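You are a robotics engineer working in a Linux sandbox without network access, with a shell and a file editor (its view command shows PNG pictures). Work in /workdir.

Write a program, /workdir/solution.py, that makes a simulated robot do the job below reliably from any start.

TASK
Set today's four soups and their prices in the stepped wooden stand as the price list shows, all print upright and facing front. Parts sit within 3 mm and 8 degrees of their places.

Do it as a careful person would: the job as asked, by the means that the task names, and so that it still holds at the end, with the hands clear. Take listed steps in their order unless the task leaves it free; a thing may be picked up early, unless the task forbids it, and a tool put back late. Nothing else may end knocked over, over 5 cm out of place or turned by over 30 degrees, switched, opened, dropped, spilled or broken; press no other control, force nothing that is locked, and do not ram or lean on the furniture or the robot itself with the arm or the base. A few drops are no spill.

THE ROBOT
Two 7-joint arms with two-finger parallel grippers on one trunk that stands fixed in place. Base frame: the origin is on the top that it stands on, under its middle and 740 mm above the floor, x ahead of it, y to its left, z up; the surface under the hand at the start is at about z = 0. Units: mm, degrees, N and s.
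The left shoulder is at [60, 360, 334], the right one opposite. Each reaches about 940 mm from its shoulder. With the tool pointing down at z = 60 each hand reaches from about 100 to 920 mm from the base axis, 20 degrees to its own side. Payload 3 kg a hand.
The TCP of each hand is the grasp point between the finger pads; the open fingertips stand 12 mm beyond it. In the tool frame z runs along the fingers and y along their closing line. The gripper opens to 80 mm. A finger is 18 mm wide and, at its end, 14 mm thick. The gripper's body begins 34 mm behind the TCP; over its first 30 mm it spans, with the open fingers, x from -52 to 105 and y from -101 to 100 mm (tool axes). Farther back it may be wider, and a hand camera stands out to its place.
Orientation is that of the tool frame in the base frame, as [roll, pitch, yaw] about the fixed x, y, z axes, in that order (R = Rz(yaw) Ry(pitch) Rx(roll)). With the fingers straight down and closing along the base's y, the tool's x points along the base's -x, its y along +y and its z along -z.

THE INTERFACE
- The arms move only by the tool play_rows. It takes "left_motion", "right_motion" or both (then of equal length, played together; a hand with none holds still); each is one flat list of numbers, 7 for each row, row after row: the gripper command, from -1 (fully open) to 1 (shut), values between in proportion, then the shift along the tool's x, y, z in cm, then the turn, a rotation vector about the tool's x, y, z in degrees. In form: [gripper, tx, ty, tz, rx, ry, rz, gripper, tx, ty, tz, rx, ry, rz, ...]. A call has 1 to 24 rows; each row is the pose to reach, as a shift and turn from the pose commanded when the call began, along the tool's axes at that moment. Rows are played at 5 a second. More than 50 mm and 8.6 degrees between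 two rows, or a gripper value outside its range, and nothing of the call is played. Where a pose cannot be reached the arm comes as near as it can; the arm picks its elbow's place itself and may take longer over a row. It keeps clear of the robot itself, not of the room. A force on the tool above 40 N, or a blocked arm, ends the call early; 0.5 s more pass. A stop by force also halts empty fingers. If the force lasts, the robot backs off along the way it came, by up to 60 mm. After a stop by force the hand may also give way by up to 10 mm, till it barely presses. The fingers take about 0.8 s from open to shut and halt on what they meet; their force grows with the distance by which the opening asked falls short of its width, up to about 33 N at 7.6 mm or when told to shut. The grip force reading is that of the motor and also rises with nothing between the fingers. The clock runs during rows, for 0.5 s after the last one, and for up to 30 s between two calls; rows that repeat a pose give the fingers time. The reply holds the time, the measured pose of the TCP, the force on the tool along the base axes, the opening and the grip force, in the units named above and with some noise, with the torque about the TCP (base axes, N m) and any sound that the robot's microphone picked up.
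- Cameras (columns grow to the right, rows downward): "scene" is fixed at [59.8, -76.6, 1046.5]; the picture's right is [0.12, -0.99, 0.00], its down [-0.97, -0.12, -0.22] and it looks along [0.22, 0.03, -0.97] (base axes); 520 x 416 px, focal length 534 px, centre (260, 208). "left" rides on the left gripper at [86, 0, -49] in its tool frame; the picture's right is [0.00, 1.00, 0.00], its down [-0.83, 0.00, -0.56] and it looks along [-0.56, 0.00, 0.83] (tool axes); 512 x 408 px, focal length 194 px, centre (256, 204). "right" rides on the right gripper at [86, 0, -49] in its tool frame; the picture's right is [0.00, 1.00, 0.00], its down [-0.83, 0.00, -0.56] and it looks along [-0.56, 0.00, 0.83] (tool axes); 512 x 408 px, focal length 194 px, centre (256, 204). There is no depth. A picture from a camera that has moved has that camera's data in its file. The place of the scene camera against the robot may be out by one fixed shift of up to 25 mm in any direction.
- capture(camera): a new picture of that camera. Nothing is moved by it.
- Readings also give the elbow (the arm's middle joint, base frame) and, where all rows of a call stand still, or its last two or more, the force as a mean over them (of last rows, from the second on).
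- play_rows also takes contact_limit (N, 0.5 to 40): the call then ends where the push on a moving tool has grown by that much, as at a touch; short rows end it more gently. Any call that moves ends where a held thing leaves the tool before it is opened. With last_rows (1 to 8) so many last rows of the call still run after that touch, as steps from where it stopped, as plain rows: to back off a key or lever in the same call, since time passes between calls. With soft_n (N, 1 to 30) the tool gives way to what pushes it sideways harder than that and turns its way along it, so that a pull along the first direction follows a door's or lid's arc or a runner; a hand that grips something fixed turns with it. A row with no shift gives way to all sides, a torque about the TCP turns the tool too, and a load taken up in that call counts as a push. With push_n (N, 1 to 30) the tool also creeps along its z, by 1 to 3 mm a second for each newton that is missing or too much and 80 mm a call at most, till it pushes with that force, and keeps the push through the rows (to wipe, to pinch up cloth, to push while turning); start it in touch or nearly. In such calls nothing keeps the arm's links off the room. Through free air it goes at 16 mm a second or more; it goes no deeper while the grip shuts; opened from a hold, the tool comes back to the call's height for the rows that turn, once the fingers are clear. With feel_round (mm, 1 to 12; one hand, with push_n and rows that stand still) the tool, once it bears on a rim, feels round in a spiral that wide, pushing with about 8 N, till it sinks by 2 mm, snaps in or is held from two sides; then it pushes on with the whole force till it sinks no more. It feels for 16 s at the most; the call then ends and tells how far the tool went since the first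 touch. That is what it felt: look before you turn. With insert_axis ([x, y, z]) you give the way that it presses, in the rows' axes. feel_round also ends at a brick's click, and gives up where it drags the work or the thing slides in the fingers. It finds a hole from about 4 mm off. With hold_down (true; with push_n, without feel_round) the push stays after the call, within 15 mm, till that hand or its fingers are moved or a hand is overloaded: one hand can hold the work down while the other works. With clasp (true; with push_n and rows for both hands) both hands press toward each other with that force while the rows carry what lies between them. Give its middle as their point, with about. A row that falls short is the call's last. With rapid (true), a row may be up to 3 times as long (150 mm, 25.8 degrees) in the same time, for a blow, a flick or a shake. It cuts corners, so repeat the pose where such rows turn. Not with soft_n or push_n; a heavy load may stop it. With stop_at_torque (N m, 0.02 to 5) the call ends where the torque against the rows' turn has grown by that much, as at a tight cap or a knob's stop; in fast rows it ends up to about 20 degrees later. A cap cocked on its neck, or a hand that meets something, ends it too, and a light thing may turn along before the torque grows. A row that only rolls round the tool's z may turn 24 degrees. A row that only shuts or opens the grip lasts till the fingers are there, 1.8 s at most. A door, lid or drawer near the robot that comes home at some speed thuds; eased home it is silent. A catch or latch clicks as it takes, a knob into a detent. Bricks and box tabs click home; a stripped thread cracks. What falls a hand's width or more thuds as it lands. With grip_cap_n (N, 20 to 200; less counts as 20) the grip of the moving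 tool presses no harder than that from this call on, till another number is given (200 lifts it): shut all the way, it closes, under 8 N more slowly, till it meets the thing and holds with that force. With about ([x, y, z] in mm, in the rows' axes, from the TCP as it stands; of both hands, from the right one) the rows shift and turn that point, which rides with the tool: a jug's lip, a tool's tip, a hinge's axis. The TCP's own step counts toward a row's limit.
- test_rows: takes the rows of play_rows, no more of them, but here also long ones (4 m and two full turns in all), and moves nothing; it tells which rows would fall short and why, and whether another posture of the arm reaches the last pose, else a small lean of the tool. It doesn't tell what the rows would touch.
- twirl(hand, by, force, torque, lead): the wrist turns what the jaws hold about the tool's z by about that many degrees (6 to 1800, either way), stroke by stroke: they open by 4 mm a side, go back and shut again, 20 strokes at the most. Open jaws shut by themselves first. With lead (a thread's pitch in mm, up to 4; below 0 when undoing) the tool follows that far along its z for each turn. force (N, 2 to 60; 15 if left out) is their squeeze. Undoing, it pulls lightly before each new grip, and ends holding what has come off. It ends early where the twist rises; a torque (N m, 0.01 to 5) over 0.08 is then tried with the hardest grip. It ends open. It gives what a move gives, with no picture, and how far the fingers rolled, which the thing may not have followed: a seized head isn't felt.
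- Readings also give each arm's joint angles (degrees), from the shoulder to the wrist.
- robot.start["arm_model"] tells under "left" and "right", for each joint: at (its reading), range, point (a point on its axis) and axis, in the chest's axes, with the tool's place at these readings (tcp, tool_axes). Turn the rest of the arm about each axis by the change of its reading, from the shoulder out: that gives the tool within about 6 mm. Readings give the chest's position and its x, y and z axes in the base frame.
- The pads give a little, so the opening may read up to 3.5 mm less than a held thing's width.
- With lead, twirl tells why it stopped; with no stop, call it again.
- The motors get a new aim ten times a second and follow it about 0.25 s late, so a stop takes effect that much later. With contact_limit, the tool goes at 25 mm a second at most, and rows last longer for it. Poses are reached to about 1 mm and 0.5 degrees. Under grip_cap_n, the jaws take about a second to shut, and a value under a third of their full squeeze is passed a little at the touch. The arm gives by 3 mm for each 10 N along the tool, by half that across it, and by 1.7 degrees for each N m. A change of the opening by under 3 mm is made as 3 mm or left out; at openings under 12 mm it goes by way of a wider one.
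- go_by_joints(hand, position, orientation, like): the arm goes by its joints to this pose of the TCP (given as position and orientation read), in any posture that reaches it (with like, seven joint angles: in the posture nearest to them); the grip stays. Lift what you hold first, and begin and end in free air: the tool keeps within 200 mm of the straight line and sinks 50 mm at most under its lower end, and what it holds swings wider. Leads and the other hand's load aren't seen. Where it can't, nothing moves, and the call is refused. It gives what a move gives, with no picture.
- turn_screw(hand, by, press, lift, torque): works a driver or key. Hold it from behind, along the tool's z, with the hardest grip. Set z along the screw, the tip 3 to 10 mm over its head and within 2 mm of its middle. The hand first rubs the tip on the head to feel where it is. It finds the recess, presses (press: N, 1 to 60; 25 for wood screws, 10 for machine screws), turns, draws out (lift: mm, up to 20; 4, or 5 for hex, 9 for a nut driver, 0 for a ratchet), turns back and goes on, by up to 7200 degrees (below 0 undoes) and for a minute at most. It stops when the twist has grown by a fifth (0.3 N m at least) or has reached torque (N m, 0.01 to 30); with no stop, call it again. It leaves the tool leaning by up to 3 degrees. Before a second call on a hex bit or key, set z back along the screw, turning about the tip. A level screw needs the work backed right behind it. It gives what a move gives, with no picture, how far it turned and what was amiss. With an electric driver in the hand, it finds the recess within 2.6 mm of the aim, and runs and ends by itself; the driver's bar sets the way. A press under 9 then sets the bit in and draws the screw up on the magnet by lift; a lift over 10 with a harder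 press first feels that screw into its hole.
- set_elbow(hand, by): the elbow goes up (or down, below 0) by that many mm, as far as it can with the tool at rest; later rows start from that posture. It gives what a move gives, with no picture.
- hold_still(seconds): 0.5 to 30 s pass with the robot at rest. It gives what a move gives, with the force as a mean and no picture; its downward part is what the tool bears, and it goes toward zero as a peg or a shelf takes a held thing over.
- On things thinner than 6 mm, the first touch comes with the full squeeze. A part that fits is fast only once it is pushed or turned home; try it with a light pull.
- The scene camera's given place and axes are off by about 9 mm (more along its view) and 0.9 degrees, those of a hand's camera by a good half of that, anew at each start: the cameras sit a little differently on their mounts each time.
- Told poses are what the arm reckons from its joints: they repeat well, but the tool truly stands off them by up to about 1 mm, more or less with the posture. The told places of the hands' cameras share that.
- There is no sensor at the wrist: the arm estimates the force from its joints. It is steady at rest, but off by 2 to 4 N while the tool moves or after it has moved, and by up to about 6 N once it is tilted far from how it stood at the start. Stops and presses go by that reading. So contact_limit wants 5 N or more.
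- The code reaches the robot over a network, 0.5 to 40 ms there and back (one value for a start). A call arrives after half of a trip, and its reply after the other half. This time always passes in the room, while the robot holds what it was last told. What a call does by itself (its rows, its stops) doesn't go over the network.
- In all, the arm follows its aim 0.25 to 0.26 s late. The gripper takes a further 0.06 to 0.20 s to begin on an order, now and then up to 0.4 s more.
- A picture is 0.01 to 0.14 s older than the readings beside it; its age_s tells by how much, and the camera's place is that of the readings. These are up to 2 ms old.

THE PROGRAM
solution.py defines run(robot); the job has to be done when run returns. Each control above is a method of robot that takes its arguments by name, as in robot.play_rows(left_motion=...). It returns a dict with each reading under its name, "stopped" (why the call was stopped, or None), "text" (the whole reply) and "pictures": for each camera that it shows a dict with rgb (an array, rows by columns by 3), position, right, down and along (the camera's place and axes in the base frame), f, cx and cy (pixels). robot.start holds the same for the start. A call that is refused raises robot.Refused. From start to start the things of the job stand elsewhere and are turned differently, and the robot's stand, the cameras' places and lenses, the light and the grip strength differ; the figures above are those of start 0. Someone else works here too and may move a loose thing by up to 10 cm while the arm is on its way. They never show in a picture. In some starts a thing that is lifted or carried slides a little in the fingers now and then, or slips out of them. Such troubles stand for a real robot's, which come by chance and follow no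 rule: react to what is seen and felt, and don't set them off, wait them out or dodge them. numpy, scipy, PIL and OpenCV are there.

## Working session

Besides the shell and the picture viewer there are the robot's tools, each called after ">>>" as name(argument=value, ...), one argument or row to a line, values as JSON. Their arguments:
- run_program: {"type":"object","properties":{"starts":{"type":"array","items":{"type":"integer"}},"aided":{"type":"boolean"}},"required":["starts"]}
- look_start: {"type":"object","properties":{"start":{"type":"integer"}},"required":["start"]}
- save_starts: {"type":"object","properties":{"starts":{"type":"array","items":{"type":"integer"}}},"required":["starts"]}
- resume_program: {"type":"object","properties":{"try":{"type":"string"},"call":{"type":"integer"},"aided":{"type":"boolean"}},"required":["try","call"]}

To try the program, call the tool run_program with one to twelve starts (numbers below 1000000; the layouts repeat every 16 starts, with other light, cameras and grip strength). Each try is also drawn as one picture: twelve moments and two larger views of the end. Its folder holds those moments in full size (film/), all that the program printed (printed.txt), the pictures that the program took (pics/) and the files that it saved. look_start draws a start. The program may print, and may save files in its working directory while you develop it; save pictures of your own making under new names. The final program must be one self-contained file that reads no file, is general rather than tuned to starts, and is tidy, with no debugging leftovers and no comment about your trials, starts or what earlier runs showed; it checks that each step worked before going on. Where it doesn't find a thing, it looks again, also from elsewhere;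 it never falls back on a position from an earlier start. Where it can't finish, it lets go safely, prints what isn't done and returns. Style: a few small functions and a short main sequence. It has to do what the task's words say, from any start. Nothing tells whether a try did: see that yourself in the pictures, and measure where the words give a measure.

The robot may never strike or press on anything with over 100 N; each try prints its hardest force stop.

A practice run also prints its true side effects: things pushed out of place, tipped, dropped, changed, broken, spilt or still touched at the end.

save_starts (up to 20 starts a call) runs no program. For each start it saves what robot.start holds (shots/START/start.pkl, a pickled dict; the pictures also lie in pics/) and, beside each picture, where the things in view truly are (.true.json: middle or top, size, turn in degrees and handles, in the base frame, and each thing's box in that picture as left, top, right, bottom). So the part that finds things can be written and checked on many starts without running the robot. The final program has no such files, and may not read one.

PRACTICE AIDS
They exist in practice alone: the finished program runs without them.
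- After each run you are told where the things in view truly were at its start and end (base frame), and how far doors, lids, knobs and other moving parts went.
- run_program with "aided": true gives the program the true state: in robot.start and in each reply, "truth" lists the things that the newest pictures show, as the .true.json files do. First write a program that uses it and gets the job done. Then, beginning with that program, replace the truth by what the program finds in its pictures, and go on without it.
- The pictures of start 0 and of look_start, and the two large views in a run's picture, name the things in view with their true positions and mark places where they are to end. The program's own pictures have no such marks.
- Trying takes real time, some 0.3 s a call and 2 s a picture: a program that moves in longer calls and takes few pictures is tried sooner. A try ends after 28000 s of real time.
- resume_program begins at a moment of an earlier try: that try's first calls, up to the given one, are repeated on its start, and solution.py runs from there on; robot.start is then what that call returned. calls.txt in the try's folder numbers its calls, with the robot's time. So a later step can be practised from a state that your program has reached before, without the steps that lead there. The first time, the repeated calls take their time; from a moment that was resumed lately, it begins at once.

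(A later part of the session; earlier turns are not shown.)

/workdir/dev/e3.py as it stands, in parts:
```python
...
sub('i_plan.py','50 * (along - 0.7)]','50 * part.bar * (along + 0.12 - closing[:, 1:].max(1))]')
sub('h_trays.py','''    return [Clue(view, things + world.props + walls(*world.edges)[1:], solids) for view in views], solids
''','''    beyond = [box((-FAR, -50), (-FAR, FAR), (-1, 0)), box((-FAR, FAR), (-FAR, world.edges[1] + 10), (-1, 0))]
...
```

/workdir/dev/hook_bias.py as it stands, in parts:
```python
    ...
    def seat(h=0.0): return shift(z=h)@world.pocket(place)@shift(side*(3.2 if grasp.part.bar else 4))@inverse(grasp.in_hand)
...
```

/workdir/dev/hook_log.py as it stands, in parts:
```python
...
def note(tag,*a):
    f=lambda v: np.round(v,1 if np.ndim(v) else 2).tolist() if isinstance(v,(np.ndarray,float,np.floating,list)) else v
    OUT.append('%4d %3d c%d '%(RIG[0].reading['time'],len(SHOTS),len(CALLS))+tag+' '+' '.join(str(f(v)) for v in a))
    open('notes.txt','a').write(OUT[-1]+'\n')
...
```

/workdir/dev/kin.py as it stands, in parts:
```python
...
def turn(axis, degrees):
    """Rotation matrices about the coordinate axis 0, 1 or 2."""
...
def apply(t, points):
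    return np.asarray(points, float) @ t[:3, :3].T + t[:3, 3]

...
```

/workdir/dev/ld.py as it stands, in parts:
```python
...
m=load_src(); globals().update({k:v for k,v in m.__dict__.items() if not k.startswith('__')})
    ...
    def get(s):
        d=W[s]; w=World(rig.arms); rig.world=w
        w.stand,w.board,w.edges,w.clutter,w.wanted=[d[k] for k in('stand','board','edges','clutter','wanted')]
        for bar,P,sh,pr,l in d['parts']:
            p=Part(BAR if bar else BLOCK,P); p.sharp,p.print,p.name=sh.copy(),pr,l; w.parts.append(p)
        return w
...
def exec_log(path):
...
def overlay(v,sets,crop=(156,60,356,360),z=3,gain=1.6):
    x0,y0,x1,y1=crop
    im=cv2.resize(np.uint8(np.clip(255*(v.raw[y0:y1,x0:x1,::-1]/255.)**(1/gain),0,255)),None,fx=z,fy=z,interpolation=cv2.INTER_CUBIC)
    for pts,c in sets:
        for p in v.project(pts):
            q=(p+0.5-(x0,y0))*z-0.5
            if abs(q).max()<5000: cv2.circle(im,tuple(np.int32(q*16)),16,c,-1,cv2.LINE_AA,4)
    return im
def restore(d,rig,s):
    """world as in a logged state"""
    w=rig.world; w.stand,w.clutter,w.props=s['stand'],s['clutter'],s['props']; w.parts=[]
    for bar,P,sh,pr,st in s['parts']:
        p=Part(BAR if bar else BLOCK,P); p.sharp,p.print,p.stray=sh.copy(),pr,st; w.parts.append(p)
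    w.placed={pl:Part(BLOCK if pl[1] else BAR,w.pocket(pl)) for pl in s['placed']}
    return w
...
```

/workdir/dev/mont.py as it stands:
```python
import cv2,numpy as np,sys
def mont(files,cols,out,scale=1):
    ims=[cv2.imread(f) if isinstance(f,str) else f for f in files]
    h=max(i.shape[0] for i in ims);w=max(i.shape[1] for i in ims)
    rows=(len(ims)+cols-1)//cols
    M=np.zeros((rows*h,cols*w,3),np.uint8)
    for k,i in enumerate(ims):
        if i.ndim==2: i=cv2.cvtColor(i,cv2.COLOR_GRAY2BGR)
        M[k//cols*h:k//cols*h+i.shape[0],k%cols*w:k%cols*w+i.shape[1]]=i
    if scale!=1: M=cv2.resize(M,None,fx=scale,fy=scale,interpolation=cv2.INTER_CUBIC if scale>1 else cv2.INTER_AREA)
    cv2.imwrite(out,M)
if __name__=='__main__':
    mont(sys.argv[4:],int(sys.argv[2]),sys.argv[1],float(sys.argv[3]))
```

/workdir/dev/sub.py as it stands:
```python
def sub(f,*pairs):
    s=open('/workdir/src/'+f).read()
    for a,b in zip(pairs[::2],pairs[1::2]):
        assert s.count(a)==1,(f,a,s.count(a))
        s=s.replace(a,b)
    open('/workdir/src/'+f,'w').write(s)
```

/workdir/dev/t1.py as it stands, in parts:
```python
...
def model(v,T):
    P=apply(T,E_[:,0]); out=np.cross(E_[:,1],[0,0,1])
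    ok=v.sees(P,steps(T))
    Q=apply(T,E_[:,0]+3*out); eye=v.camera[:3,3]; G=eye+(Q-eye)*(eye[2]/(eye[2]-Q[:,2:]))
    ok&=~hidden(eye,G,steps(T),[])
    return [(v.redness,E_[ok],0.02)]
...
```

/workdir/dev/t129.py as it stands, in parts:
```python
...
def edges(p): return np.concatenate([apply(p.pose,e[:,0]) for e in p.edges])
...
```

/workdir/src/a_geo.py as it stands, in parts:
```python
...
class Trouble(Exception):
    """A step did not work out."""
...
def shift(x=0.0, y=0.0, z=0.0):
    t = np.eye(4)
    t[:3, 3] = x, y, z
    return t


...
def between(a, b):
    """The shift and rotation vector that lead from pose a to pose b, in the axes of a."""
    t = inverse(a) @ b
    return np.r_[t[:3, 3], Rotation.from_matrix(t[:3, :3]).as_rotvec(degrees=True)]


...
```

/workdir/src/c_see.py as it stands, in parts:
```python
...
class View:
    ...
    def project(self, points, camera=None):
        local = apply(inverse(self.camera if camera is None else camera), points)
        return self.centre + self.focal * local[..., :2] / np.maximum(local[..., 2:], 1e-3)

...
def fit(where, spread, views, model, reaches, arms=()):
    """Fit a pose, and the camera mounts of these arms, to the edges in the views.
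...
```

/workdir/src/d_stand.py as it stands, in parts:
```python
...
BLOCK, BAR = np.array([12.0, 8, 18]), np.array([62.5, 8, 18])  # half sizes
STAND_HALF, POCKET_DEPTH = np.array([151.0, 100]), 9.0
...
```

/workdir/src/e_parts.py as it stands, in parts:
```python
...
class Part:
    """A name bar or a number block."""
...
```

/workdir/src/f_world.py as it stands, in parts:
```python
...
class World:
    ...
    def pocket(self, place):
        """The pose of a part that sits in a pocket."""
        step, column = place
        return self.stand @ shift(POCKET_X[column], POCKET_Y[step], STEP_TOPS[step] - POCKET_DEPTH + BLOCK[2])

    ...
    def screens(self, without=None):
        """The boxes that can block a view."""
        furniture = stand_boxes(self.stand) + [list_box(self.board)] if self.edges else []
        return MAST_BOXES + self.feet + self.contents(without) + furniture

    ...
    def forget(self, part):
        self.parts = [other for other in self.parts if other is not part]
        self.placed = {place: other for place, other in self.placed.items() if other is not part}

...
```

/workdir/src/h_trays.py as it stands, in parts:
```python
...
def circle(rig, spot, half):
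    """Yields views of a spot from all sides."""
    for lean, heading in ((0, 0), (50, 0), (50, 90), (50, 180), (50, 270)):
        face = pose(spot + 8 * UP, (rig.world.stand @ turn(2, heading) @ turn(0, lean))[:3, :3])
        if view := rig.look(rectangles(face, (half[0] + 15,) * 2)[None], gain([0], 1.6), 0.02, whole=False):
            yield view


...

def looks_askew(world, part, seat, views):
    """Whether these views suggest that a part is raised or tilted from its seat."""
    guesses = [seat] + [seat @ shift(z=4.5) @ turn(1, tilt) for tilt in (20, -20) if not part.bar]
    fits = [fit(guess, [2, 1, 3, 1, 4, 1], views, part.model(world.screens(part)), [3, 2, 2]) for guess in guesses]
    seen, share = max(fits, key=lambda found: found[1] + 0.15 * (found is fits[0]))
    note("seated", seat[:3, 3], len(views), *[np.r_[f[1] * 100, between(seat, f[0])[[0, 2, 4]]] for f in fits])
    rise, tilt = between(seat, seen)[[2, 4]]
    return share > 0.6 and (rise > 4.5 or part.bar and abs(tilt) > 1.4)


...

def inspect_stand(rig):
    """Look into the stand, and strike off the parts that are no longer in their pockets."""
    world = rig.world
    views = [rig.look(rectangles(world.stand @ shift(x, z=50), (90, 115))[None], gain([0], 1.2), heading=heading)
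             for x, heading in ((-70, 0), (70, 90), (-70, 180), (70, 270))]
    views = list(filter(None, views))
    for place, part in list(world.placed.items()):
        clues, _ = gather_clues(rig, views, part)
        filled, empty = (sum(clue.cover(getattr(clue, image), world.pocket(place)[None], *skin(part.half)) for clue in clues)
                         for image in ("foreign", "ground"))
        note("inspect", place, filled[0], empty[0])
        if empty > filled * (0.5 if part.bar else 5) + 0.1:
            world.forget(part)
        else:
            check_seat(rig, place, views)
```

```bash
cd /workdir; cat src/e_parts.py src/f_world.py; cat dev/ld.py dev/t136.py dev/t139.py; cat dev/hook_log.py
```

```text
# ------------------------------------------------------------------ the bars and blocks

FRONT, BACK, TOP, BOTTOM = range(4)
FACE_TURNS = np.array([turn(0, 90), turn(2, 180) @ turn(0, 90), turn(0, 0), turn(0, 180),
                       turn(2, 90) @ turn(0, 90), turn(2, -90) @ turn(0, 90)])
TELLING, LEGIBLE = 0.45, 0.9  # pixels a millimetre that tell print from none, and one print from another
UPRIGHT, FLAT, ON_END = turn(0, 0), turn(0, -90), turn(1, 90)


class Part:
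    """A name bar or a number block."""

    def __init__(self, half, where):
        self.half, self.pose, self.bar = half, where, half[0] > 30
        self.sizes = np.abs(half @ FACE_TURNS[:, :3, :3]).round(3)
        self.faces = np.array([face @ shift(z=size[2]) for face, size in zip(FACE_TURNS, self.sizes)])
        self.edges = [outline(rectangles(face, size[:2])[[0, 1, 2, 3, 0]], 4) for face, size in zip(self.faces, self.sizes)]
        self.print, self.sharp = None, np.zeros(4)
        self.home, self.handled, self.stray, self.warnings, self.moves = where, False, False, 4, 0

    @property
    def box(self):
        return self.pose, self.half

    @property
    def upright(self):
        return bool(self.pose[2, 2] > 0.99)

    def inner_points(self):
        return apply(self.pose, grid(*[(-0.6, 0, 0.6)] * 3) * self.half)

    def label(self, face):
        """The pose and half sizes of the field on a face that may bear print."""
        blank = 3.5 if face in (FRONT, BACK) and self.sharp[BOTTOM] else 0
        return self.pose @ self.faces[face] @ shift(y=blank), self.sizes[face, :2] - (8 if self.bar else 2.5, 2 + blank)

    def model(self, screens):
        """The part's edges for fit(): its outline, and the rim of the face that the light falls on."""
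        def model(view, where):
            eye, lit, found = apply(inverse(where), view.camera[:3, 3]), (FACE_TURNS[:, :3, 2] @ where[2, :3]).argmax(), []
            for face, edges in enumerate(self.edges):
                if apply(inverse(self.faces[face]), eye)[2] > 0:
                    outward = np.cross(edges[:, 1], FACE_TURNS[face, :3, 2])
                    crease = ((eye - edges[:, 0]) * outward).sum(1) > 0
                    bright = (crease | self.bar) & (face == lit)
                    seen = view.sees(apply(where, edges[:, 0]), screens)
                    found += [(edges[seen & bright], edges[seen & ~bright & ~crease])]
            if not found:
                return []
            rim, outer = map(np.concatenate, zip(*found))
            return [(view.grey, rim, 0.03), (-np.abs(view.green), outer, 0.1) if self.bar else (-view.grey, outer, 0.06)]
        return model

    def has_its_colour(self, views, screens):
        """Whether these views show black where a block should be, or cream where a bar should be."""
        points, colours = self.inner_points(), []
        for view in views:
            pixels = view.project(points[view.sees(points, screens)])
            colours += zip(view.sample(view.green, pixels), view.sample(view.shade, pixels))
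        (least_green, least_shade), (green, shade) = np.percentile(colours or [(1, 1)], [15, 50], axis=0)
        return least_green > -0.8 and green < 0.65 and (shade > 0.55 if self.bar else least_shade < 0.6)

    def settle(self, views, screens, reaches=(5, 3, 2)):
        """Fit the pose of a part that rests on the table; gives the share of its edges that agree."""
        level = np.abs(self.pose[2, :3])
        self.pose, share = fit(self.pose, np.r_[6 * (1 - level), 15 * level], views, self.model(screens), reaches)
        return share

    def is_there(self, views, screens):
        views, probe = clearest(views, self.pose[:3, 3], screens), copy.copy(self)
        return probe.settle(views, screens) > 0.5 and coincide(self.pose, probe.pose) and self.has_its_colour(views, screens)

    def refit(self, views, screens):
        """Fit the pose anew in the clearest views; until the part is read, it may also turn out to lie otherwise."""
        if self.settle(clearest(views, self.pose[:3, 3], screens), screens) < 0.85 and self.sharp[FRONT] < LEGIBLE:
            other, _ = best_part(shift(*self.pose[:2, 3]) @ turn(2, yaw_of(self.pose)), self.half, views, screens)
            if not coincide(self.pose, other.pose):
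                self.pose, self.sharp, self.print = other.pose, other.sharp, None

    def study(self, views, screens):
        """Turn the part's frame so that its front and top are the printed faces, and keep the print of its front."""
        def best_look(face):
            sharp = [view.sharpness(rectangles(*self.label(face))[None], screens)[0] for view in views]
            return max(sharp), views[np.argmax(sharp)]

        for pair, flip in (((TOP, BOTTOM), turn(1, 180)), ((FRONT, BACK), turn(2, 180))):
            (sharp, view), face = max(((best_look(face), face) for face in pair), key=lambda look: look[0][0])
            if sharp > max(TELLING, self.sharp[pair[1]]):
                self.sharp[pair[1]] = sharp
                if (np.percentile(ink(view.patch(*self.label(face))), 93) > (0.14 if self.bar else 0.3)) != (face == pair[0]):
                    self.pose, self.sharp[FRONT] = self.pose @ flip, 0
        sharp, view = best_look(FRONT)
        if self.upright and self.sharp[BACK] and sharp > max(TELLING, self.sharp[FRONT]):
            self.sharp[FRONT], self.print = sharp, glyph(ink(view.patch(*self.label(FRONT))))

    def unread(self):
        """The faces that still have to be looked at, each with how finely it was seen."""
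        faces = ([FRONT] if self.sharp[BACK] else [FRONT, BACK]) * self.upright + ([] if self.sharp[BOTTOM] else [TOP, BOTTOM])
        return [(rectangles(*self.label(face)), self.sharp[face]) for face in faces if self.sharp[face] < LEGIBLE]


def resting(spot, half, attitude):
    """The pose of a part that rests in this attitude on a level spot."""
    return spot @ shift(z=np.abs(attitude[2, :3]) @ half) @ attitude


def settled(part, where):
    """The pose in which a part comes to rest on the table, if it tips from this one about its lowest corner."""
    level = aligned(where, UP, apply(where, -np.sign(where[2, :3]) * part.half))
    return shift(z=-underside(level, part.half)) @ level


def coincide(a, b):
    way = inverse(a) @ b
    return norm(way[:3, 3]) < 6 and np.abs(np.diag(way)).min() > 0.94


def clearest(views, point, screens, count=4):
    """The nearest views that show a point."""
    showing = [view for view in views if view.sees(point[None], screens)[0]]
    return sorted(showing, key=lambda view: norm(view.camera[:3, 3] - point))[:count]


def best_part(spot, half, views, screens):
    """The part on a spot that fits the views best, with the share of its edges that agree."""
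    views, fits = clearest(views, spot[:3, 3] + [0, 0, 16], screens), []
    for attitude, yaw in itertools.product((UPRIGHT, FLAT, ON_END), (0, 45, 90, 135)):
        if half is BLOCK or yaw == 0:
            part = Part(half, resting(spot @ turn(2, yaw), half, attitude))
            fits.append((part, part.settle(views, screens)))
    return max(fits, key=lambda pair: pair[1])


def bare_chart(views, heights):
    """How surely each cell is bare, because some view saw the table through it at one of these heights."""
    return np.clip(2 * np.max([view.chart(view.table, z) for view in views for z in heights], 0) - 0.8, 0, 1)


def find_parts(views, screens):
    """The parts that explain the small things on the table, other than these screens."""
    parts, disc = [], cv2.getStructuringElement(cv2.MORPH_ELLIPSE, (27, 27))
    for half, heights, footprint in ((BAR, (3, 18, 33), (63, 9)), (BAR, (3, 13), (63, 19)), (BAR, (3, 60, 110), (19, 9)),
                                     (BLOCK, (3, 18, 33), (13, 9)), (BLOCK, (3, 13), (17, 11))):
        small = cv2.morphologyEx(1 - bare_chart(views, heights), cv2.MORPH_TOPHAT, disc)
        small[covered([part.box for part in parts] + screens[len(MAST_BOXES):], 6)] = 0
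        for spot, _ in find_rectangles(small, footprint, 4 if half is BAR else 15, 0.45):
            others = screens + [other.box for other in parts]
            part, share = best_part(spot, half, views, others)
            if share > 0.5 and box_gaps(part.pose[None, None], half[None], stack(others)) > -4 \
                    and part.has_its_colour(clearest(views, part.pose[:3, 3], others), others):
                parts.append(part)
    return parts


# ------------------------------------------------------------------ what is known of the room

FAR = 1500.0
PROP_HEIGHT, STAND_HEIGHT = 52.0, STEP_TOPS[-1] - POCKET_DEPTH + 2 * BLOCK[2]


def slab(height):
    return box((-FAR, FAR), (-FAR, FAR), (-FAR, height))


def walls(far, right, left):
    """The table, the walls at its far and left edges, the neighbour's things to its right and the unseen room behind."""
    return [slab(0), box((far - 15, FAR), (-FAR, FAR), (0, FAR)), box((-FAR, FAR), (left - 15, FAR), (0, FAR)),
            box((-FAR, FAR), (-FAR, right - 90), (0, 330)), box((-FAR, -330), (-FAR, FAR), (0, FAR))]


def list_box(board):
    return box((-214, 214), (0, 314), (-170, 0), board)


class World:
    """The things found so far, and the pictures since anything was last found to have moved."""

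    def __init__(self, arms):
        self.arms, self.feet = arms, [foot for arm in arms for foot in arm.foot_boxes]
        self.stand = self.board = self.edges = None
        self.settled = False  # whether the stand's place is known
        self.headroom = 0  # for a bar that may stick out of the stand
        self.setbacks = 0  # rounds since the last progress
        self.wanted, self.placed = {}, {}  # prints and parts by step and column
        self.parts, self.clutter = [], []  # what lies about now
        self.originals, self.props = [], []  # and what did before anything was touched
        self.views = []

    def pocket(self, place):
        """The pose of a part that sits in a pocket."""
        step, column = place
        return self.stand @ shift(POCKET_X[column], POCKET_Y[step], STEP_TOPS[step] - POCKET_DEPTH + BLOCK[2])

    def contents(self, without=None):
        """The loose and the placed parts, as boxes."""
        return [part.box for part in self.parts if part is not without] \
            + [(self.pocket(place), part.half) for place, part in self.placed.items() if part is not without]

    def fit_stand(self, views):
        """The stand's pose fitted to these views, the share of its edges that agree, and the model used."""
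        model = stand_model(self.contents() + [list_box(self.board)])
        return *fit(self.stand, [3, 3, 0, 0, 0, 1], views, model, [3, 2]), model

    def screens(self, without=None):
        """The boxes that can block a view."""
        furniture = stand_boxes(self.stand) + [list_box(self.board)] if self.edges else []
        return MAST_BOXES + self.feet + self.contents(without) + furniture

    def obstacles(self, without=None):
        return walls(*self.edges) + self.screens(without) + self.clutter

    def hazards(self):
        """What a quick move stays out of: also the space into which someone may have moved things."""
        if not self.edges:
            return walls(695, -560, 545) + MAST_BOXES + [slab(250), box((400, FAR), (-FAR, FAR), (0, 290))]
        near_stand = box(*np.outer(STAND_HALF + 100, (-1, 1)), (0, STAND_HEIGHT + self.headroom), self.stand)
        return walls(*self.edges) + self.screens() + [slab(PROP_HEIGHT + 8), near_stand]

    def begun(self):
        return any(part.handled for part in self.originals)

    def may_lie(self, part):
        """Whether a part can lie on its side here: none does at first, and none does inside a thing along the far edge."""
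        middle = part.pose[:3, 3]
        return self.begun() and (middle[0] < self.edges[0] - 200 or point_gaps(middle[None], *stack(self.props)).min() > 0)

    def misses(self, bar):
        """Whether there are fewer bars, or blocks, than at first."""
        kinds = [part.bar for part in self.parts + list(self.placed.values())]
        return kinds.count(bar) < [part.bar for part in self.originals].count(bar)

    def lacks(self, bar):
        """Whether bars, or blocks, have to be searched for."""
        unmatched = set(self.wanted) - set(self.placed) - set(match(self))
        return self.misses(bar) or any(bar == (place[1] == 0) for place in unmatched)

    def forget(self, part):
        self.parts = [other for other in self.parts if other is not part]
        self.placed = {place: other for place, other in self.placed.items() if other is not part}

    def check_stand(self, view):
        """Make sure that the stand is still in its place, if this view shows enough of it."""
        spots = np.array([self.pocket(place) @ shift(z=POCKET_DEPTH - BLOCK[2]) for place in self.wanted])
        if (view.sharpness(rectangles(spots, BLOCK[:2]), MAST_BOXES + stand_boxes(self.stand)) > 0.4).sum() > 3:
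            stand, share, model = self.fit_stand([view])
            (_, rim, _), (_, pockets, _) = model(view, stand)
            inner, outer = (view.sample(view.green, view.project(apply(stand, rim[:, 0] + np.cross(rim[:, 1], side * UP))))
                            for side in (-4, 4))
            miscoloured = (inner > 0.3).sum() + (outer < -0.8).sum() > 0.15 * len(rim) + 1.5
            if share < (0.55 if miscoloured else 0.25 * (len(rim) + len(pockets) > 15)):
                raise Misfit("the stand has been moved")

    def measure_table(self):
        bare = cv2.morphologyEx(np.uint8(bare_chart(self.views, [0]) > 0.5), cv2.MORPH_OPEN, np.ones((9, 9)))
        pieces, _ = ndimage.label(bare)
        x, y = CELLS[(pieces > 0) & (np.bincount(pieces.ravel())[pieces] > 10000)].T
        self.edges = np.percentile(x, 99.9), *np.percentile(y, [0.05, 99.95])

    def table_cells(self):
        far, right, left = self.edges
        return covered([box((-50, far), (right, left), (0, 1))], -8)

    def unexplained(self):
        """The cells of the table that are neither bare nor under something known."""
        cells = (bare_chart(self.views, (3, 13)) < 0.5) & ~covered(self.screens(), 6)
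        for arm in self.arms:
            cells &= norm(CELLS - arm.shoulder[:2], axis=2) > FOOT_BALLS[0, 3] + 6
        return cv2.morphologyEx(np.uint8(cells & self.table_cells()), cv2.MORPH_OPEN, np.ones((4, 4))) > 0


def tiles(cells, size):
    """For each square of a grid that holds some of these cells, the least and the greatest of them."""
    spots = CELLS[cells]
    _, tile = np.unique(spots // size, axis=0, return_inverse=True)
    return [(spots[tile == i].min(0) - 1, spots[tile == i].max(0) + 1) for i in np.unique(tile)]
import sys,glob,pickle,time; sys.path.insert(0,'/workdir/dev')
import numpy as np,cv2
from mont import mont
np.set_printoptions(suppress=True,precision=2,linewidth=170)
def load_src():
    import types
    m=types.ModuleType('m'); 
    for f in sorted(glob.glob('/workdir/src/*.py')): exec(compile(open(f).read(),f,'exec'),m.__dict__)
    return m
m=load_src(); globals().update({k:v for k,v in m.__dict__.items() if not k.startswith('__')})
def data(path):
    d=pickle.load(open(path,'rb')); arms={h:Arm(h,d['start']) for h in('left','right')}; V=[]
    for s in d['log']:
        if s['name']!='scene':
            b=np.r_[MAST_BALLS,arms['left'].foot_balls,arms['right'].foot_balls]
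            v=View(s,arms[s['name']],s['tool'],b); v.tag=s['tag']; v.raw=s['rgb']; V.append(v)
    return d,arms,V
def tpose(t): return shift(*t['centre'])@turn(2,t['yaw'])
def xyy(T): return np.r_[T[:3,3],np.degrees(np.arctan2(T[1,0],T[0,0]))]
def rectv(v,T,w,h,s,img=None):
    a,b=np.meshgrid((np.arange(int(w*s))+.5)/s-w/2,h/2-(np.arange(int(h*s))+.5)/s)
    p=v.project(apply(T,np.stack([a,b,0*a],-1))).astype(np.float32)
    return cv2.remap(v.raw[...,::-1].copy() if img is None else img,p[...,0],p[...,1],cv2.INTER_CUBIC)
def cached(s):
    d,arms,V=data(f'/workdir/runs/006_start{s}/log.pkl'); T,me=pickle.load(open('/workdir/dev/cal.pkl','rb'))[s]
    for h in arms: arms[h].mount_error=me[h]
    return d,arms,V,T
def survey_log(path):
    d=pickle.load(open(path+'/log.pkl','rb'))
    class R: start=d['start']
    rig=Rig(R); w=rig.world; A={a.name:a for a in rig.arms}
    for h in A: A[h].mount_error=d['mounts'][h]
    for s in d['shots']:
        A[s['name']].opening=s['opening']
        v=View(s,A[s['name']],s['tool'],np.concatenate([MAST_BALLS]+[rig.body(a,q) for a,q in zip(rig.arms,s['q'])])); v.raw=s['rgb']; w.views.append(v)
    for a in rig.arms: a.opening=80.
    w.stand,w.board,w.edges,w.clutter,w.wanted=[d[k] for k in('stand','board','edges','clutter','wanted')]
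    for bar,P,sh,pr in d['parts']:
        p=Part(BAR if bar else BLOCK,P); p.sharp,p.print=sh,pr; w.parts.append(p)
    return d,rig,w
def draw_world(w,truth=(),bg=None):
    if bg is None: bg=bare_chart(w.views,(3,13))
    im=cv2.cvtColor(np.uint8(60+195*bg.T[::-1,::-1]).copy(),cv2.COLOR_GRAY2BGR)
    px=lambda p:np.int32(np.c_[799-(p[:,1]+800)/2,449-(p[:,0]+100)/2])
    def dr(b,c):
        pts=apply(b[0],b[1]*np.array(list(m.itertools.product((-1,1),repeat=3)))); cv2.polylines(im,[cv2.convexHull(px(pts))],True,c,1)
    for b in w.clutter: dr(b,(255,120,0))
    for p in w.parts:
        dr(p.box,(0,160,0)); a=px(apply(p.pose,[(0,0,0),(0,-30,0)])); cv2.line(im,tuple(map(int,a[0])),tuple(map(int,a[1])),(0,0,255))
        cv2.putText(im,'%.1f'%p.sharp[0],tuple(map(int,a[0]+(8,-6))),0,.35,(200,0,200))
    return im
def worlds():
    start,W=pickle.load(open('/workdir/dev/worlds.pkl','rb'))
    class R: pass
    R.start=start; rig=Rig(R); 
    def get(s):
        d=W[s]; w=World(rig.arms); rig.world=w
        w.stand,w.board,w.edges,w.clutter,w.wanted=[d[k] for k in('stand','board','edges','clutter','wanted')]
        for bar,P,sh,pr,l in d['parts']:
            p=Part(BAR if bar else BLOCK,P); p.sharp,p.print,p.name=sh.copy(),pr,l; w.parts.append(p)
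        return w
    return rig,get
def exec_log(path):
    d=pickle.load(open(path+'/log.pkl','rb'))
    class R: start=d['start']
    rig=Rig(R); w=rig.world; A={a.name:a for a in rig.arms}
    for h in A: A[h].mount_error=d['mounts'][h]
    w.stand,w.board,w.edges,w.clutter,w.wanted=[d[k] for k in('stand','board','edges','clutter','wanted')]
    def view(i):
        s=d['shots'][i]; a=A[s['name']]; a.opening=s['opening']
        if a.red_gain is None and i!=(j:=[k for k,x in enumerate(d['shots']) if x['name']==s['name']][0]): view(j); a.opening=s['opening']
        L=s['load']; a.load=L and m.SimpleNamespace(part=Part(BAR if L[0] else BLOCK,s['tool']@L[1]),in_hand=L[1],across=L[2] if len(L)>2 else 1,width=L[3] if len(L)>2 else 16)
        v=View(s,a,s['tool'],np.concatenate([MAST_BALLS]+[rig.body(a,q) for a,q in zip(rig.arms,s['q'])])); v.raw=s['rgb']; v.s=s; v.held=a.load; a.load=None
        return v
    return d,rig,w,view
def overlay(v,sets,crop=(156,60,356,360),z=3,gain=1.6):
    x0,y0,x1,y1=crop
    im=cv2.resize(np.uint8(np.clip(255*(v.raw[y0:y1,x0:x1,::-1]/255.)**(1/gain),0,255)),None,fx=z,fy=z,interpolation=cv2.INTER_CUBIC)
    for pts,c in sets:
        for p in v.project(pts):
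            q=(p+0.5-(x0,y0))*z-0.5
            if abs(q).max()<5000: cv2.circle(im,tuple(np.int32(q*16)),16,c,-1,cv2.LINE_AA,4)
    return im
def restore(d,rig,s):
    """world as in a logged state"""
    w=rig.world; w.stand,w.clutter,w.props=s['stand'],s['clutter'],s['props']; w.parts=[]
    for bar,P,sh,pr,st in s['parts']:
        p=Part(BAR if bar else BLOCK,P); p.sharp,p.print,p.stray=sh.copy(),pr,st; w.parts.append(p)
    w.placed={pl:Part(BLOCK if pl[1] else BAR,w.pocket(pl)) for pl in s['placed']}
    return w
m.note=lambda *a:None
# extract the final round's views of each run
from ld import *
import os
out={}
for path in sorted(glob.glob('/workdir/runs/03[45]_start*')):
    if '137' in path: continue
    d=pickle.load(open(path+'/log.pkl','rb'))
    s=[s for s in d['states'] if s['kind']=='survey'][-1]
    n=int([l for l in open(path+'/notes.txt') if 'inspect' in l][-1].split()[1])
    first={h:[x for x in d['shots'] if x['name']==h][0] for h in('left','right')}
    d['shots']=list(first.values())+d['shots'][n-4:n]+d['shots'][s['first']:n-4]+d['shots'][n:]; d['calls']=[]; d['states']=[s]
    o='/workdir/dev/ends/'+path.split('start')[1]; os.makedirs(o,exist_ok=True); pickle.dump(d,open(o+'/log.pkl','wb')); print(path,len(d['shots']))
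from ld import *
N=[]
m.note=lambda *a:N.append(a)
for path in sorted(glob.glob('/workdir/dev/ends/*')):
    d,rig,w,view=exec_log(path); restore(d,rig,d['states'][0]); V=[view(i) for i in range(2,6)]; t0=time.time()
    for place in w.placed:
        if looks_askew(w,place,V): print(path[-3:],N[-1])
print(time.time()-t0)
print(np.sort([abs(n[3][3]) for n in N if n[1][1]==0])[-6:],np.sort([n[3][2] for n in N])[-6:])
import re,ast
k=0
for f in sorted(glob.glob('/workdir/runs/03[45]_start*/notes.txt')):
    for l in open(f):
        if '==' in l: bar=', 0)' in l
        if 'seated' in l and not bar:
            F=np.array([ast.literal_eval(x) for x in re.findall(r'\[.*?\]',l)]); b=F[(F[:,0]+(15,0,0)).argmax()]
            if b[0]>60 and b[2]>4.5: print(f[-20:],l[:150].strip())

import pickle, time, traceback
OUT=[]; SHOTS=[]; RIG=[]; STATES=[]; CALLS=[]; CAP=[6500]
def note(tag,*a):
    f=lambda v: np.round(v,1 if np.ndim(v) else 2).tolist() if isinstance(v,(np.ndarray,float,np.floating,list)) else v
    OUT.append('%4d %3d c%d '%(RIG[0].reading['time'],len(SHOTS),len(CALLS))+tag+' '+' '.join(str(f(v)) for v in a))
    open('notes.txt','a').write(OUT[-1]+'\n')
_run=run; _Rig=Rig
class Rig(_Rig):
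    def __init__(s,*a): _Rig.__init__(s,*a); RIG.append(s)
def _init(self,*a):
    Exception.__init__(self,*a); r=RIG[0]
    note('!!'+type(self).__name__,str(a[0])[:120],*[r.tool(x)[:3,3].round().astype(int) for x in r.arms if r.tool(x)[2,3]<900],'/'.join([f.name for f in traceback.extract_stack()[-7:-1] if f.name[0] not in '<_']))
Trouble.__init__=_init
def state(w,**k):
    STATES.append(dict(k,n=len(SHOTS),stand=w.stand,clutter=w.clutter,props=w.props,placed=list(w.placed),parts=[(p.bar,p.pose,p.sharp.copy(),p.print,p.stray) for p in w.parts]))
_look_around=look_around
def look_around(rig):
    n=len(SHOTS); _look_around(rig); w=rig.world; M=match(w)
    note('survey','parts',len(w.parts),'placed',len(w.placed),'matched',len(M),'of',len(w.wanted)-len(w.placed),'clutter',len(w.clutter),'unread',sum(p.sharp[0]<=READABLE for p in w.parts),
         'lying',*[np.r_[p.pose[:3,3],p.pose[2,:3]] for p in w.parts if p.pose[2,2]<.9 or p.stray],'cpu',round(time.process_time()))
    state(w,kind='survey',first=n)
_find_strays=find_strays
def find_strays(rig):
    state(rig.world,kind='strays',first=len(SHOTS)-len(rig.world.views)); _find_strays(rig)
_examine=examine
def examine(rig,spot,half):
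    n=len(SHOTS); r=_examine(rig,spot,half); state(rig.world,kind='examine',first=n,spot=spot,bar=half is BAR,found=r and r.pose); return r
def run(robot):
    t0=time.time()
    class R:
        Refused=robot.Refused; start=robot.start
        def __getattr__(s,k):
            def f(**a):
                rig=RIG[0]; c=dict(k=k,a=a,q=[rig.joints(x) for x in rig.arms]); CALLS.append(c)
                if rig.reading['time']>CAP[0] and k=='hold_still': CAP[0]+=150; rig.world.setbacks=99; raise Trouble('time cap')
                try: r=getattr(robot,k)(**a)
                except robot.Refused as e: c['refused']=str(e); raise
                c['r']={x:v for x,v in r.items() if x!='pictures' and (x!='text' or k=='test_rows')}
                if r.get('stopped') and ('blocked' in r['stopped'] or 'passed its' in r['stopped']): note('STOP',k,r['stopped'][:100],*[r[h+'_position'] for h in('left','right')])
                if k=='capture':
                    world=rig.world; camera=a['camera']; a=[a for a in rig.arms if a.name==camera][0]
                    SHOTS.append(dict(r['pictures'][camera],name=camera,tool=rig.tool(a),q=c['q'],opening=a.opening,truth=r.get('truth',[]),
                       load=a.load and (a.load.part.bar,a.load.in_hand,1,a.load.width),stand=world.stand,contents=world.contents(),placed=list(world.placed)))
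                return r
            return f
    try:
        _run(R())
    finally:
        rig=RIG[0]; world=rig.world
        print('rss',__import__('resource').getrusage(0).ru_maxrss//1024,'real',round(time.time()-t0),'cpu',round(time.process_time()),'pics',len(SHOTS))
        pickle.dump(dict(shots=SHOTS,states=STATES,calls=CALLS,start=dict(robot.start),stand=world.stand,board=world.board,edges=world.edges,clutter=world.clutter,wanted=world.wanted,
            mounts={a.name:a.mount_error for a in rig.arms},parts=[(p.bar,p.pose,p.sharp,p.print) for p in world.parts]),open('log.pkl','wb'))
```

```bash
cd /workdir/dev; cat > t140.py <<'E'
from ld import *
import os
# extract view sets of run 037
for name,path,ranges in (('145','037_start145',[(235,239),(193,197),(181,182)]),('147','037_start147',[(152,156),(156,161),(116,117),(117,122)]),('155','037_start155',[(280,284),(284,289),(218,222)])):
    d=pickle.load(open('/workdir/runs/'+path+'/log.pkl','rb'))
    first={h:[x for x in d['shots'] if x['name']==h][0] for h in('left','right')}
    s=[s for s in d['states'] if s['kind']=='survey'][-1]
    d['shots']=list(first.values())+sum([d['shots'][a:b] for a,b in ranges],[]); d['calls']=[]; d['states']=[s]
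    o='/workdir/dev/bad/'+name; os.makedirs(o,exist_ok=True); pickle.dump(d,open(o+'/log.pkl','wb')); print(path,len(d['shots']))
d,rig,w,view=exec_log('/workdir/dev/bad/147')
ims=[]
for i in list(range(6,11))+list(range(12,17)):
    v=view(i); w.stand=v.s['stand']; pl=(0,0) if i<11 else (2,3); P=w.pocket(pl); p=Part(BLOCK if pl[1] else BAR,P)
    c=v.project(P[:3,3]).astype(int); r=100 if i<11 else 40; x0=int(np.clip(c[0]-r,0,512-2*r)); y0=int(np.clip(c[1]-r,0,408-2*r))
    ims.append(cv2.resize(overlay(v,[(apply(P,p.edges[2][:,0]),(0,0,255))],(x0,y0,x0+2*r,y0+2*r),z=200//r),(360,360)))
cv2.imwrite('/tmp/a.png',np.vstack([np.hstack(ims[:5]),np.hstack(ims[5:])]))
E
python t140.py; grep -n -B3 -A1 "met something" ../runs/037_start155/notes.txt | cut -c1-200 | head -70
```

```text
037_start145 11
037_start147 17
037_start155 15
134-1372 126 c845 take 1.0 [-0.1, -0.6, -3.9] [7.0, -8.0, -3.0, 160.0, -1.0, 29.0, -72.0]
135-1381 126 c850 gripped 16 16.0 16.0 [0.5, -0.1, -0.2, -0.1, 0.0, 0.1]
136-1389 127 c856 aim 0.91 [-0.2, 0.2, -0.1]
137:1393 127 c860 !!Misfit the hand met something on its way down [438, 32, 101] work/fill_next/deliver/insert/insert/lower
138-1407 127 c868 set [0.2, -0.0, 0.1]
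--
165-1548 140 c927 take 0.9 [-0.3, -0.0, 1.0] [-3.0, -11.0, 2.0, 163.0, 1.0, 28.0, 102.0]
166-1557 140 c932 gripped 16 16.0 16.0 [0.2, -0.3, -0.1, -0.1, 0.3, -0.0]
167-1570 141 c940 aim 0.87 [0.2, 0.4, -0.1]
168:1574 141 c944 !!Misfit the hand met something on its way down [438, 33, 98] work/fill_next/deliver/insert/insert/lower
169-1592 141 c954 set [-0.1, -0.1, 0.0]
--
196-1726 154 c1011 take 1.0 [0.3, 0.2, 1.7] [54.0, -14.0, -55.0, 158.0, -37.0, 40.0, -43.0]
197-1734 154 c1016 gripped 16 16.0 16.0 [-0.6, -0.1, 0.2, 0.3, 0.2, 0.2]
198-1742 155 c1021 aim 0.86 [-0.4, 0.4, -0.2]
199:1746 155 c1025 !!Misfit the hand met something on its way down [437, 32, 104] work/fill_next/deliver/insert/insert/lower
200-1758 155 c1032 set [0.1, 0.2, 0.1]
--
227-1901 168 c1090 take 0.98 [-0.3, -0.5, 2.3] [-43.0, -14.0, 44.0, 162.0, 43.0, 32.0, 72.0]
228-1909 168 c1095 gripped 16 16.0 16.0 [0.1, -0.1, -0.2, -0.2, -0.1, -0.2]
229-1921 169 c1103 aim 0.8 [0.3, 0.3, -0.1]
230:1925 169 c1107 !!Misfit the hand met something on its way down [437, 32, 100] work/fill_next/deliver/insert/insert/lower
231-1942 169 c1117 set [-0.3, -0.2, -0.3]
--
258-2086 182 c1177 take 0.98 [-0.8, -0.7, -0.7] [59.0, 56.0, 6.0, 58.0, -5.0, 66.0, -44.0]
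259-2095 182 c1182 gripped 16 16.0 16.0 [-0.3, -0.2, 0.1, 0.0, -0.2, -0.1]
260-2103 183 c1187 aim 0.88 [0.7, -0.6, 0.0]
261:2107 183 c1191 !!Misfit the hand met something on its way down [438, 32, 100] work/fill_next/deliver/insert/insert/lower
262-2119 183 c1198 set [-0.5, -0.0, 1.1]
--
289-2265 196 c1259 take 0.92 [-0.6, -1.2, -2.4] [47.0, 36.0, 16.0, 98.0, -0.0, 39.0, -47.0]
290-2273 196 c1264 gripped 16 16.0 16.0 [0.0, -0.2, -0.2, -0.0, 0.2, -0.1]
291-2281 197 c1270 aim 0.9 [0.2, -0.7, 0.1]
292:2285 197 c1274 !!Misfit the hand met something on its way down [438, 32, 102] work/fill_next/deliver/insert/insert/lower
293-2298 197 c1282 set [-0.1, -0.0, 0.3]
--
320-2450 210 c1345 take 1.0 [-0.2, -0.5, -0.3] [25.0, 63.0, 59.0, 76.0, -54.0, 71.0, -199.0]
321-2458 210 c1350 gripped 16 16.0 16.0 [0.4, 0.2, -0.7, -0.0, -0.2, 0.1]
322-2476 211 c1360 aim 0.89 [0.0, 0.3, -0.2]
323:2480 211 c1364 !!Misfit the hand met something on its way down [438, 31, 101] work/fill_next/deliver/insert/insert/lower
324-2498 211 c1375 set [-0.0, -0.1, -0.0]
```

View /tmp/a.png

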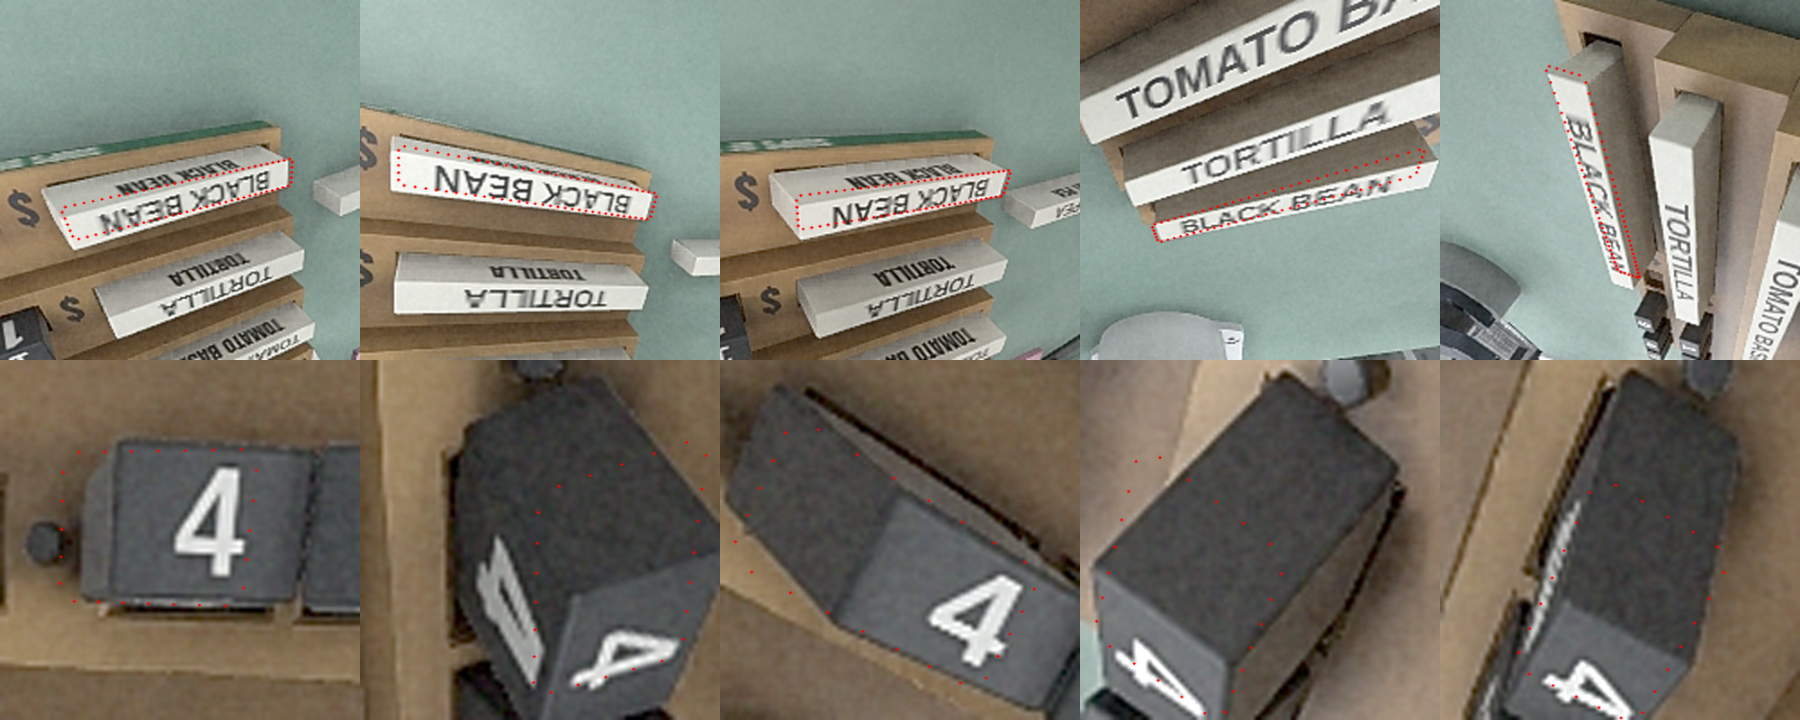

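```bash
cd /workdir/dev; cat > e1.py <<'E'
from sub import sub
sub('h_trays.py','''    """Whether these views suggest that a part is raised or tilted from its seat."""
    guesses = [seat] + [seat @ shift(z=4.5) @ turn(1, tilt) for tilt in (20, -20) if not part.bar]
''','''    """Whether these views suggest that a part rests on the rim of its pocket, with one end or altogether."""
    slope = np.degrees(np.arcsin(POCKET_DEPTH / 2 / part.half[0]))
    guesses = [seat] + [seat @ shift(-4 * side, z=POCKET_DEPTH / 2 - BLOCK[2]) @ turn(1, side * slope) @ shift(z=BLOCK[2])
                        for side in (1, -1)]
''','found[1] + 0.15 *','found[1] + 0.1 *',
'return share > 0.6 and (rise > 4.5 or part.bar and abs(tilt) > 1.4)','return share > 0.45 and (rise > POCKET_DEPTH / 2 or abs(tilt) > 0.4 * slope)')
E
python e1.py; cat > t139.py <<'E'
from ld import *
N=[]
m.note=lambda *a:N.append(a)
def chk(w,place,V):
    w.stand=V[-1].s['stand']; p=w.placed.get(place) or Part(BLOCK if place[1] else BAR,None)
    return looks_askew(w,p,w.pocket(place),V)
D=[]
for path in sorted(glob.glob('/workdir/dev/ends/*')):
    d,rig,w,view=exec_log(path); restore(d,rig,d['states'][0]); V=[view(i) for i in range(2,6)]; t0=time.time()
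    for place in w.placed:
        if chk(w,place,V): print(path[-3:],place,N[-1][3:])
        if place[1]: D.append(max(N[-1][4][0],N[-1][5][0])-N[-1][3][0])
print(np.sort(D)[-12:],len(D))
for name,sets in (('145',[(2,6,(2,3)),(6,10,(2,3)),(10,11,(2,3))]),('147',[(2,6,(2,3)),(2,6,(0,0)),(6,11,(0,0)),(11,12,(2,3)),(12,17,(2,3)),(12,17,(2,4)),(12,17,(1,3)),(12,17,(1,2)),(6,11,(1,0))]),('155',[(2,6,(0,0)),(6,11,(0,0)),(11,15,(2,3))])):
    d,rig,w,view=exec_log('/workdir/dev/bad/'+name); restore(d,rig,d['states'][0])
    for a,b,pl in sets:
        V=[view(i) for i in range(a,b)]; w.placed={p:Part(BLOCK if p[1] else BAR,None) for p in V[-1].s['placed']}
        print(name,pl,chk(w,pl,V),*N[-1][2:])
E
python t139.py | cut -c1-220
```

```text
155 (1, 0) (array([99.7 ,  0.57,  2.88, -3.93]), array([95.38, -0.47,  5.74, -1.04]), array([98.09,  1.02,  3.93, -4.4 ]))
[2.05 2.5  2.71 3.24 4.4  5.09 5.15 5.4  6.58 6.6  7.37 9.83] 168
145 (2, 3) True 4 [38.55 -1.13 -1.66 -0.14] [54.26  2.13  3.41 22.24] [ 26.92  -5.18   2.28 -24.54]
145 (2, 3) False 4 [46.08 -0.96 -2.4  -0.43] [49.56  1.86  3.03 22.85] [ 31.71  -5.07   1.94 -25.1 ]
145 (2, 3) True 1 [42.5  -0.38 -0.52 -0.2 ] [63.64  2.58  2.74 22.38] [ 32.5   -2.64   3.92 -21.49]
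147 (2, 3) True 4 [45.   -1.24 -2.14  0.29] [65.73  2.23  2.83 22.96] [ 43.4   -4.74   1.69 -24.55]
147 (0, 0) True 4 [93.03  3.16  3.94 -4.08] [90.74  3.    4.43 -3.59] [93.53  3.31  4.57 -4.17]
147 (0, 0) True 5 [52.7   2.66  0.6   0.11] [52.22 -0.17  3.07  0.17] [93.8   3.57  4.55 -4.22]
147 (2, 3) True 1 [52.5  -0.38 -0.34 -0.21] [81.82  2.39  3.68 22.67] [ 68.42  -5.17   2.92 -23.06]
147 (2, 3) True 5 [26.5  -0.91  0.58 -2.72] [64.52  2.15  3.85 22.67] [ 27.27  -3.71   0.5  -23.98]
147 (2, 4) False 5 [68.29 -0.07  1.    5.61] [44.88  1.46  1.6  23.11] [ 47.66  -1.67   3.01 -18.98]
147 (1, 3) False 5 [57.06 -1.15  0.98  3.82] [36.97  2.28  1.6  23.  ] [ 36.21  -2.25  -0.24 -21.58]
147 (1, 2) False 5 [50.   -0.84 -1.2  -0.42] [31.68  3.21  0.71 20.44] [ 44.33  -4.07   4.1  -19.63]
147 (1, 0) False 5 [95.78  0.36 -0.05  0.01] [95.56  0.31 -0.03  0.02] [82.86  0.42  0.07 -0.29]
155 (0, 0) True 4 [96.43  1.63  3.41 -4.22] [96.15  1.64  3.67 -4.15] [96.01  1.87  4.09 -4.48]
155 (0, 0) True 5 [95.35  2.47  3.69 -3.98] [88.7   2.36  3.79 -3.96] [95.15  2.48  3.72 -4.01]
155 (2, 3) False 4 [26.88 -1.77 -0.14 -1.21] [33.54  0.8   1.34 20.91] [ 26.84  -4.02   2.76 -20.69]
```

```bash
cd /workdir/dev; python - <<'E'
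import re
p='/workdir/src/h_trays.py'; s=open(p).read()
a=s.index('def looks_askew'); b=s.index('def inspect_stand')
s=s[:a]+'''def askewness(world, part, seat, views):
    """By how much these views agree better with a part that rests on the rim of its pocket than with one that sits in it."""
    slope = np.degrees(np.arcsin(POCKET_DEPTH / 2 / part.half[0]))
    tilted = [seat @ shift(-4 * side, z=POCKET_DEPTH / 2 - BLOCK[2]) @ turn(1, side * slope) @ shift(z=BLOCK[2]) for side in (1, -1)]
    seated, askew = [0.3], [0.0]
    for guess in [seat] + tilted:
        seen, share = fit(guess, [2, 1, 3, 1, 4, 1], views, part.model(world.screens(part)), [3, 2, 2])
        rise, tilt = between(seat, seen)[[2, 4]]
        (askew if rise > POCKET_DEPTH / 2 or abs(tilt) > 0.4 * slope else seated).append(share)
    note("seated", seat[:3, 3], len(views), max(askew) - max(seated), 100 * np.r_[seated[1:]], 100 * np.r_[askew[1:]])
    return max(askew) - max(seated)


def check_seat(rig, place, views):
    """Strike off a part that looks askew in these views, and also from all sides."""
    world, part, seat = rig.world, rig.world.placed[place], rig.world.pocket(place)
    if views and askewness(world, part, seat, views) > 0.13 / len(views):
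        world.forget(part)
        if askewness(world, part, seat, list(circle(rig, seat[:3, 3], part.half)) or views) > 0.12:
            raise Trouble("a part does not sit in its pocket")
        world.placed[place] = part


'''+s[b:]
open(p,'w').write(s)
p='t139.py'; s=open(p).read()
s=s.replace('return looks_askew(w,p,w.pocket(place),V)','return round(askewness(w,p,w.pocket(place),V),2)').replace('if chk(w,place,V): print','if chk(w,place,V)>0.0325: print').replace("        if place[1]: D.append(max(N[-1][4][0],N[-1][5][0])-N[-1][3][0])\n","")
open(p,'w').write(s)
E
python t139.py | cut -c1-220
```

```text
143 (1, 4) (np.float64(0.0737337516808606), array([55.67]), array([50.  , 63.04]))
148 (0, 3) (np.float64(0.09827622451124662), array([52.11]), array([61.94, 37.5 ]))
148 (1, 1) (np.float64(0.04402173913043478), array([41.25]), array([45.65, 30.61]))
153 (0, 3) (np.float64(0.06575702778234421), array([40.26]), array([46.84, 26.83]))
153 (1, 3) (np.float64(0.0660215053763441), array([35.33]), array([41.94, 29.21]))
155 (1, 0) (np.float64(0.6969788519637463), array([], dtype=float64), array([99.7 , 95.38, 98.09]))
155 (1, 3) (np.float64(0.05091463414634145), array([66.25]), array([71.34, 58.29]))
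157 (0, 4) (np.float64(0.05400219298245612), array([64.91]), array([43.59, 70.31]))
169 (1, 1) (np.float64(0.0514705882352941), array([42.5]), array([47.65, 28.09]))
[] 0
145 (2, 3) 0.16 4 0.15701102281466284 [38.55] [54.26 26.92]
145 (2, 3) 0.03 4 0.03479090751344788 [46.08] [49.56 31.71]
145 (2, 3) 0.21 1 0.21136363636363636 [42.5] [63.64 32.5 ]
147 (2, 3) 0.21 4 0.20734265734265728 [45.] [65.73 43.4 ]
147 (0, 0) 0.64 4 0.6352941176470588 [] [93.03 90.74 93.53]
147 (0, 0) 0.41 5 0.41098950189859285 [52.7  52.22] [93.8]
147 (2, 3) 0.29 1 0.2931818181818182 [52.5] [81.82 68.42]
147 (2, 3) 0.35 5 0.34516129032258064 [26.5] [64.52 27.27]
147 (2, 4) -0.21 5 -0.20629131524960115 [68.29] [44.88 47.66]
147 (1, 3) -0.2 5 -0.20092449922958394 [57.06] [36.97 36.21]
147 (1, 2) -0.06 5 -0.05670103092783507 [50.] [31.68 44.33]
147 (1, 0) -0.96 5 -0.9577777777777777 [95.78 95.56 82.86] []
155 (0, 0) 0.66 4 0.6642857142857144 [] [96.43 96.15 96.01]
155 (0, 0) 0.65 5 0.6534883720930234 [] [95.35 88.7  95.15]
155 (2, 3) 0.04 4 0.03536585365853662 [26.88] [33.54 26.84]
```

```bash
cd /workdir; rm -rf runs/03[3-6]_start*/log.pkl; df -h . | tail -1; sh mk.sh; cat mk.sh final.sh; python -c "import ast;ast.parse(open('solution.py').read())"; grep -c SPOIL solution.py
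```

```text
/dev/vda        252G  4.1G   78G   5% /
cat src/*.py dev/hook_log.py > solution.py; python -c "import solution"
cat src/*.py | grep -vE '^\s*note\(' > solution.py
python -m py_compile solution.py && rm -rf __pycache__
0
```

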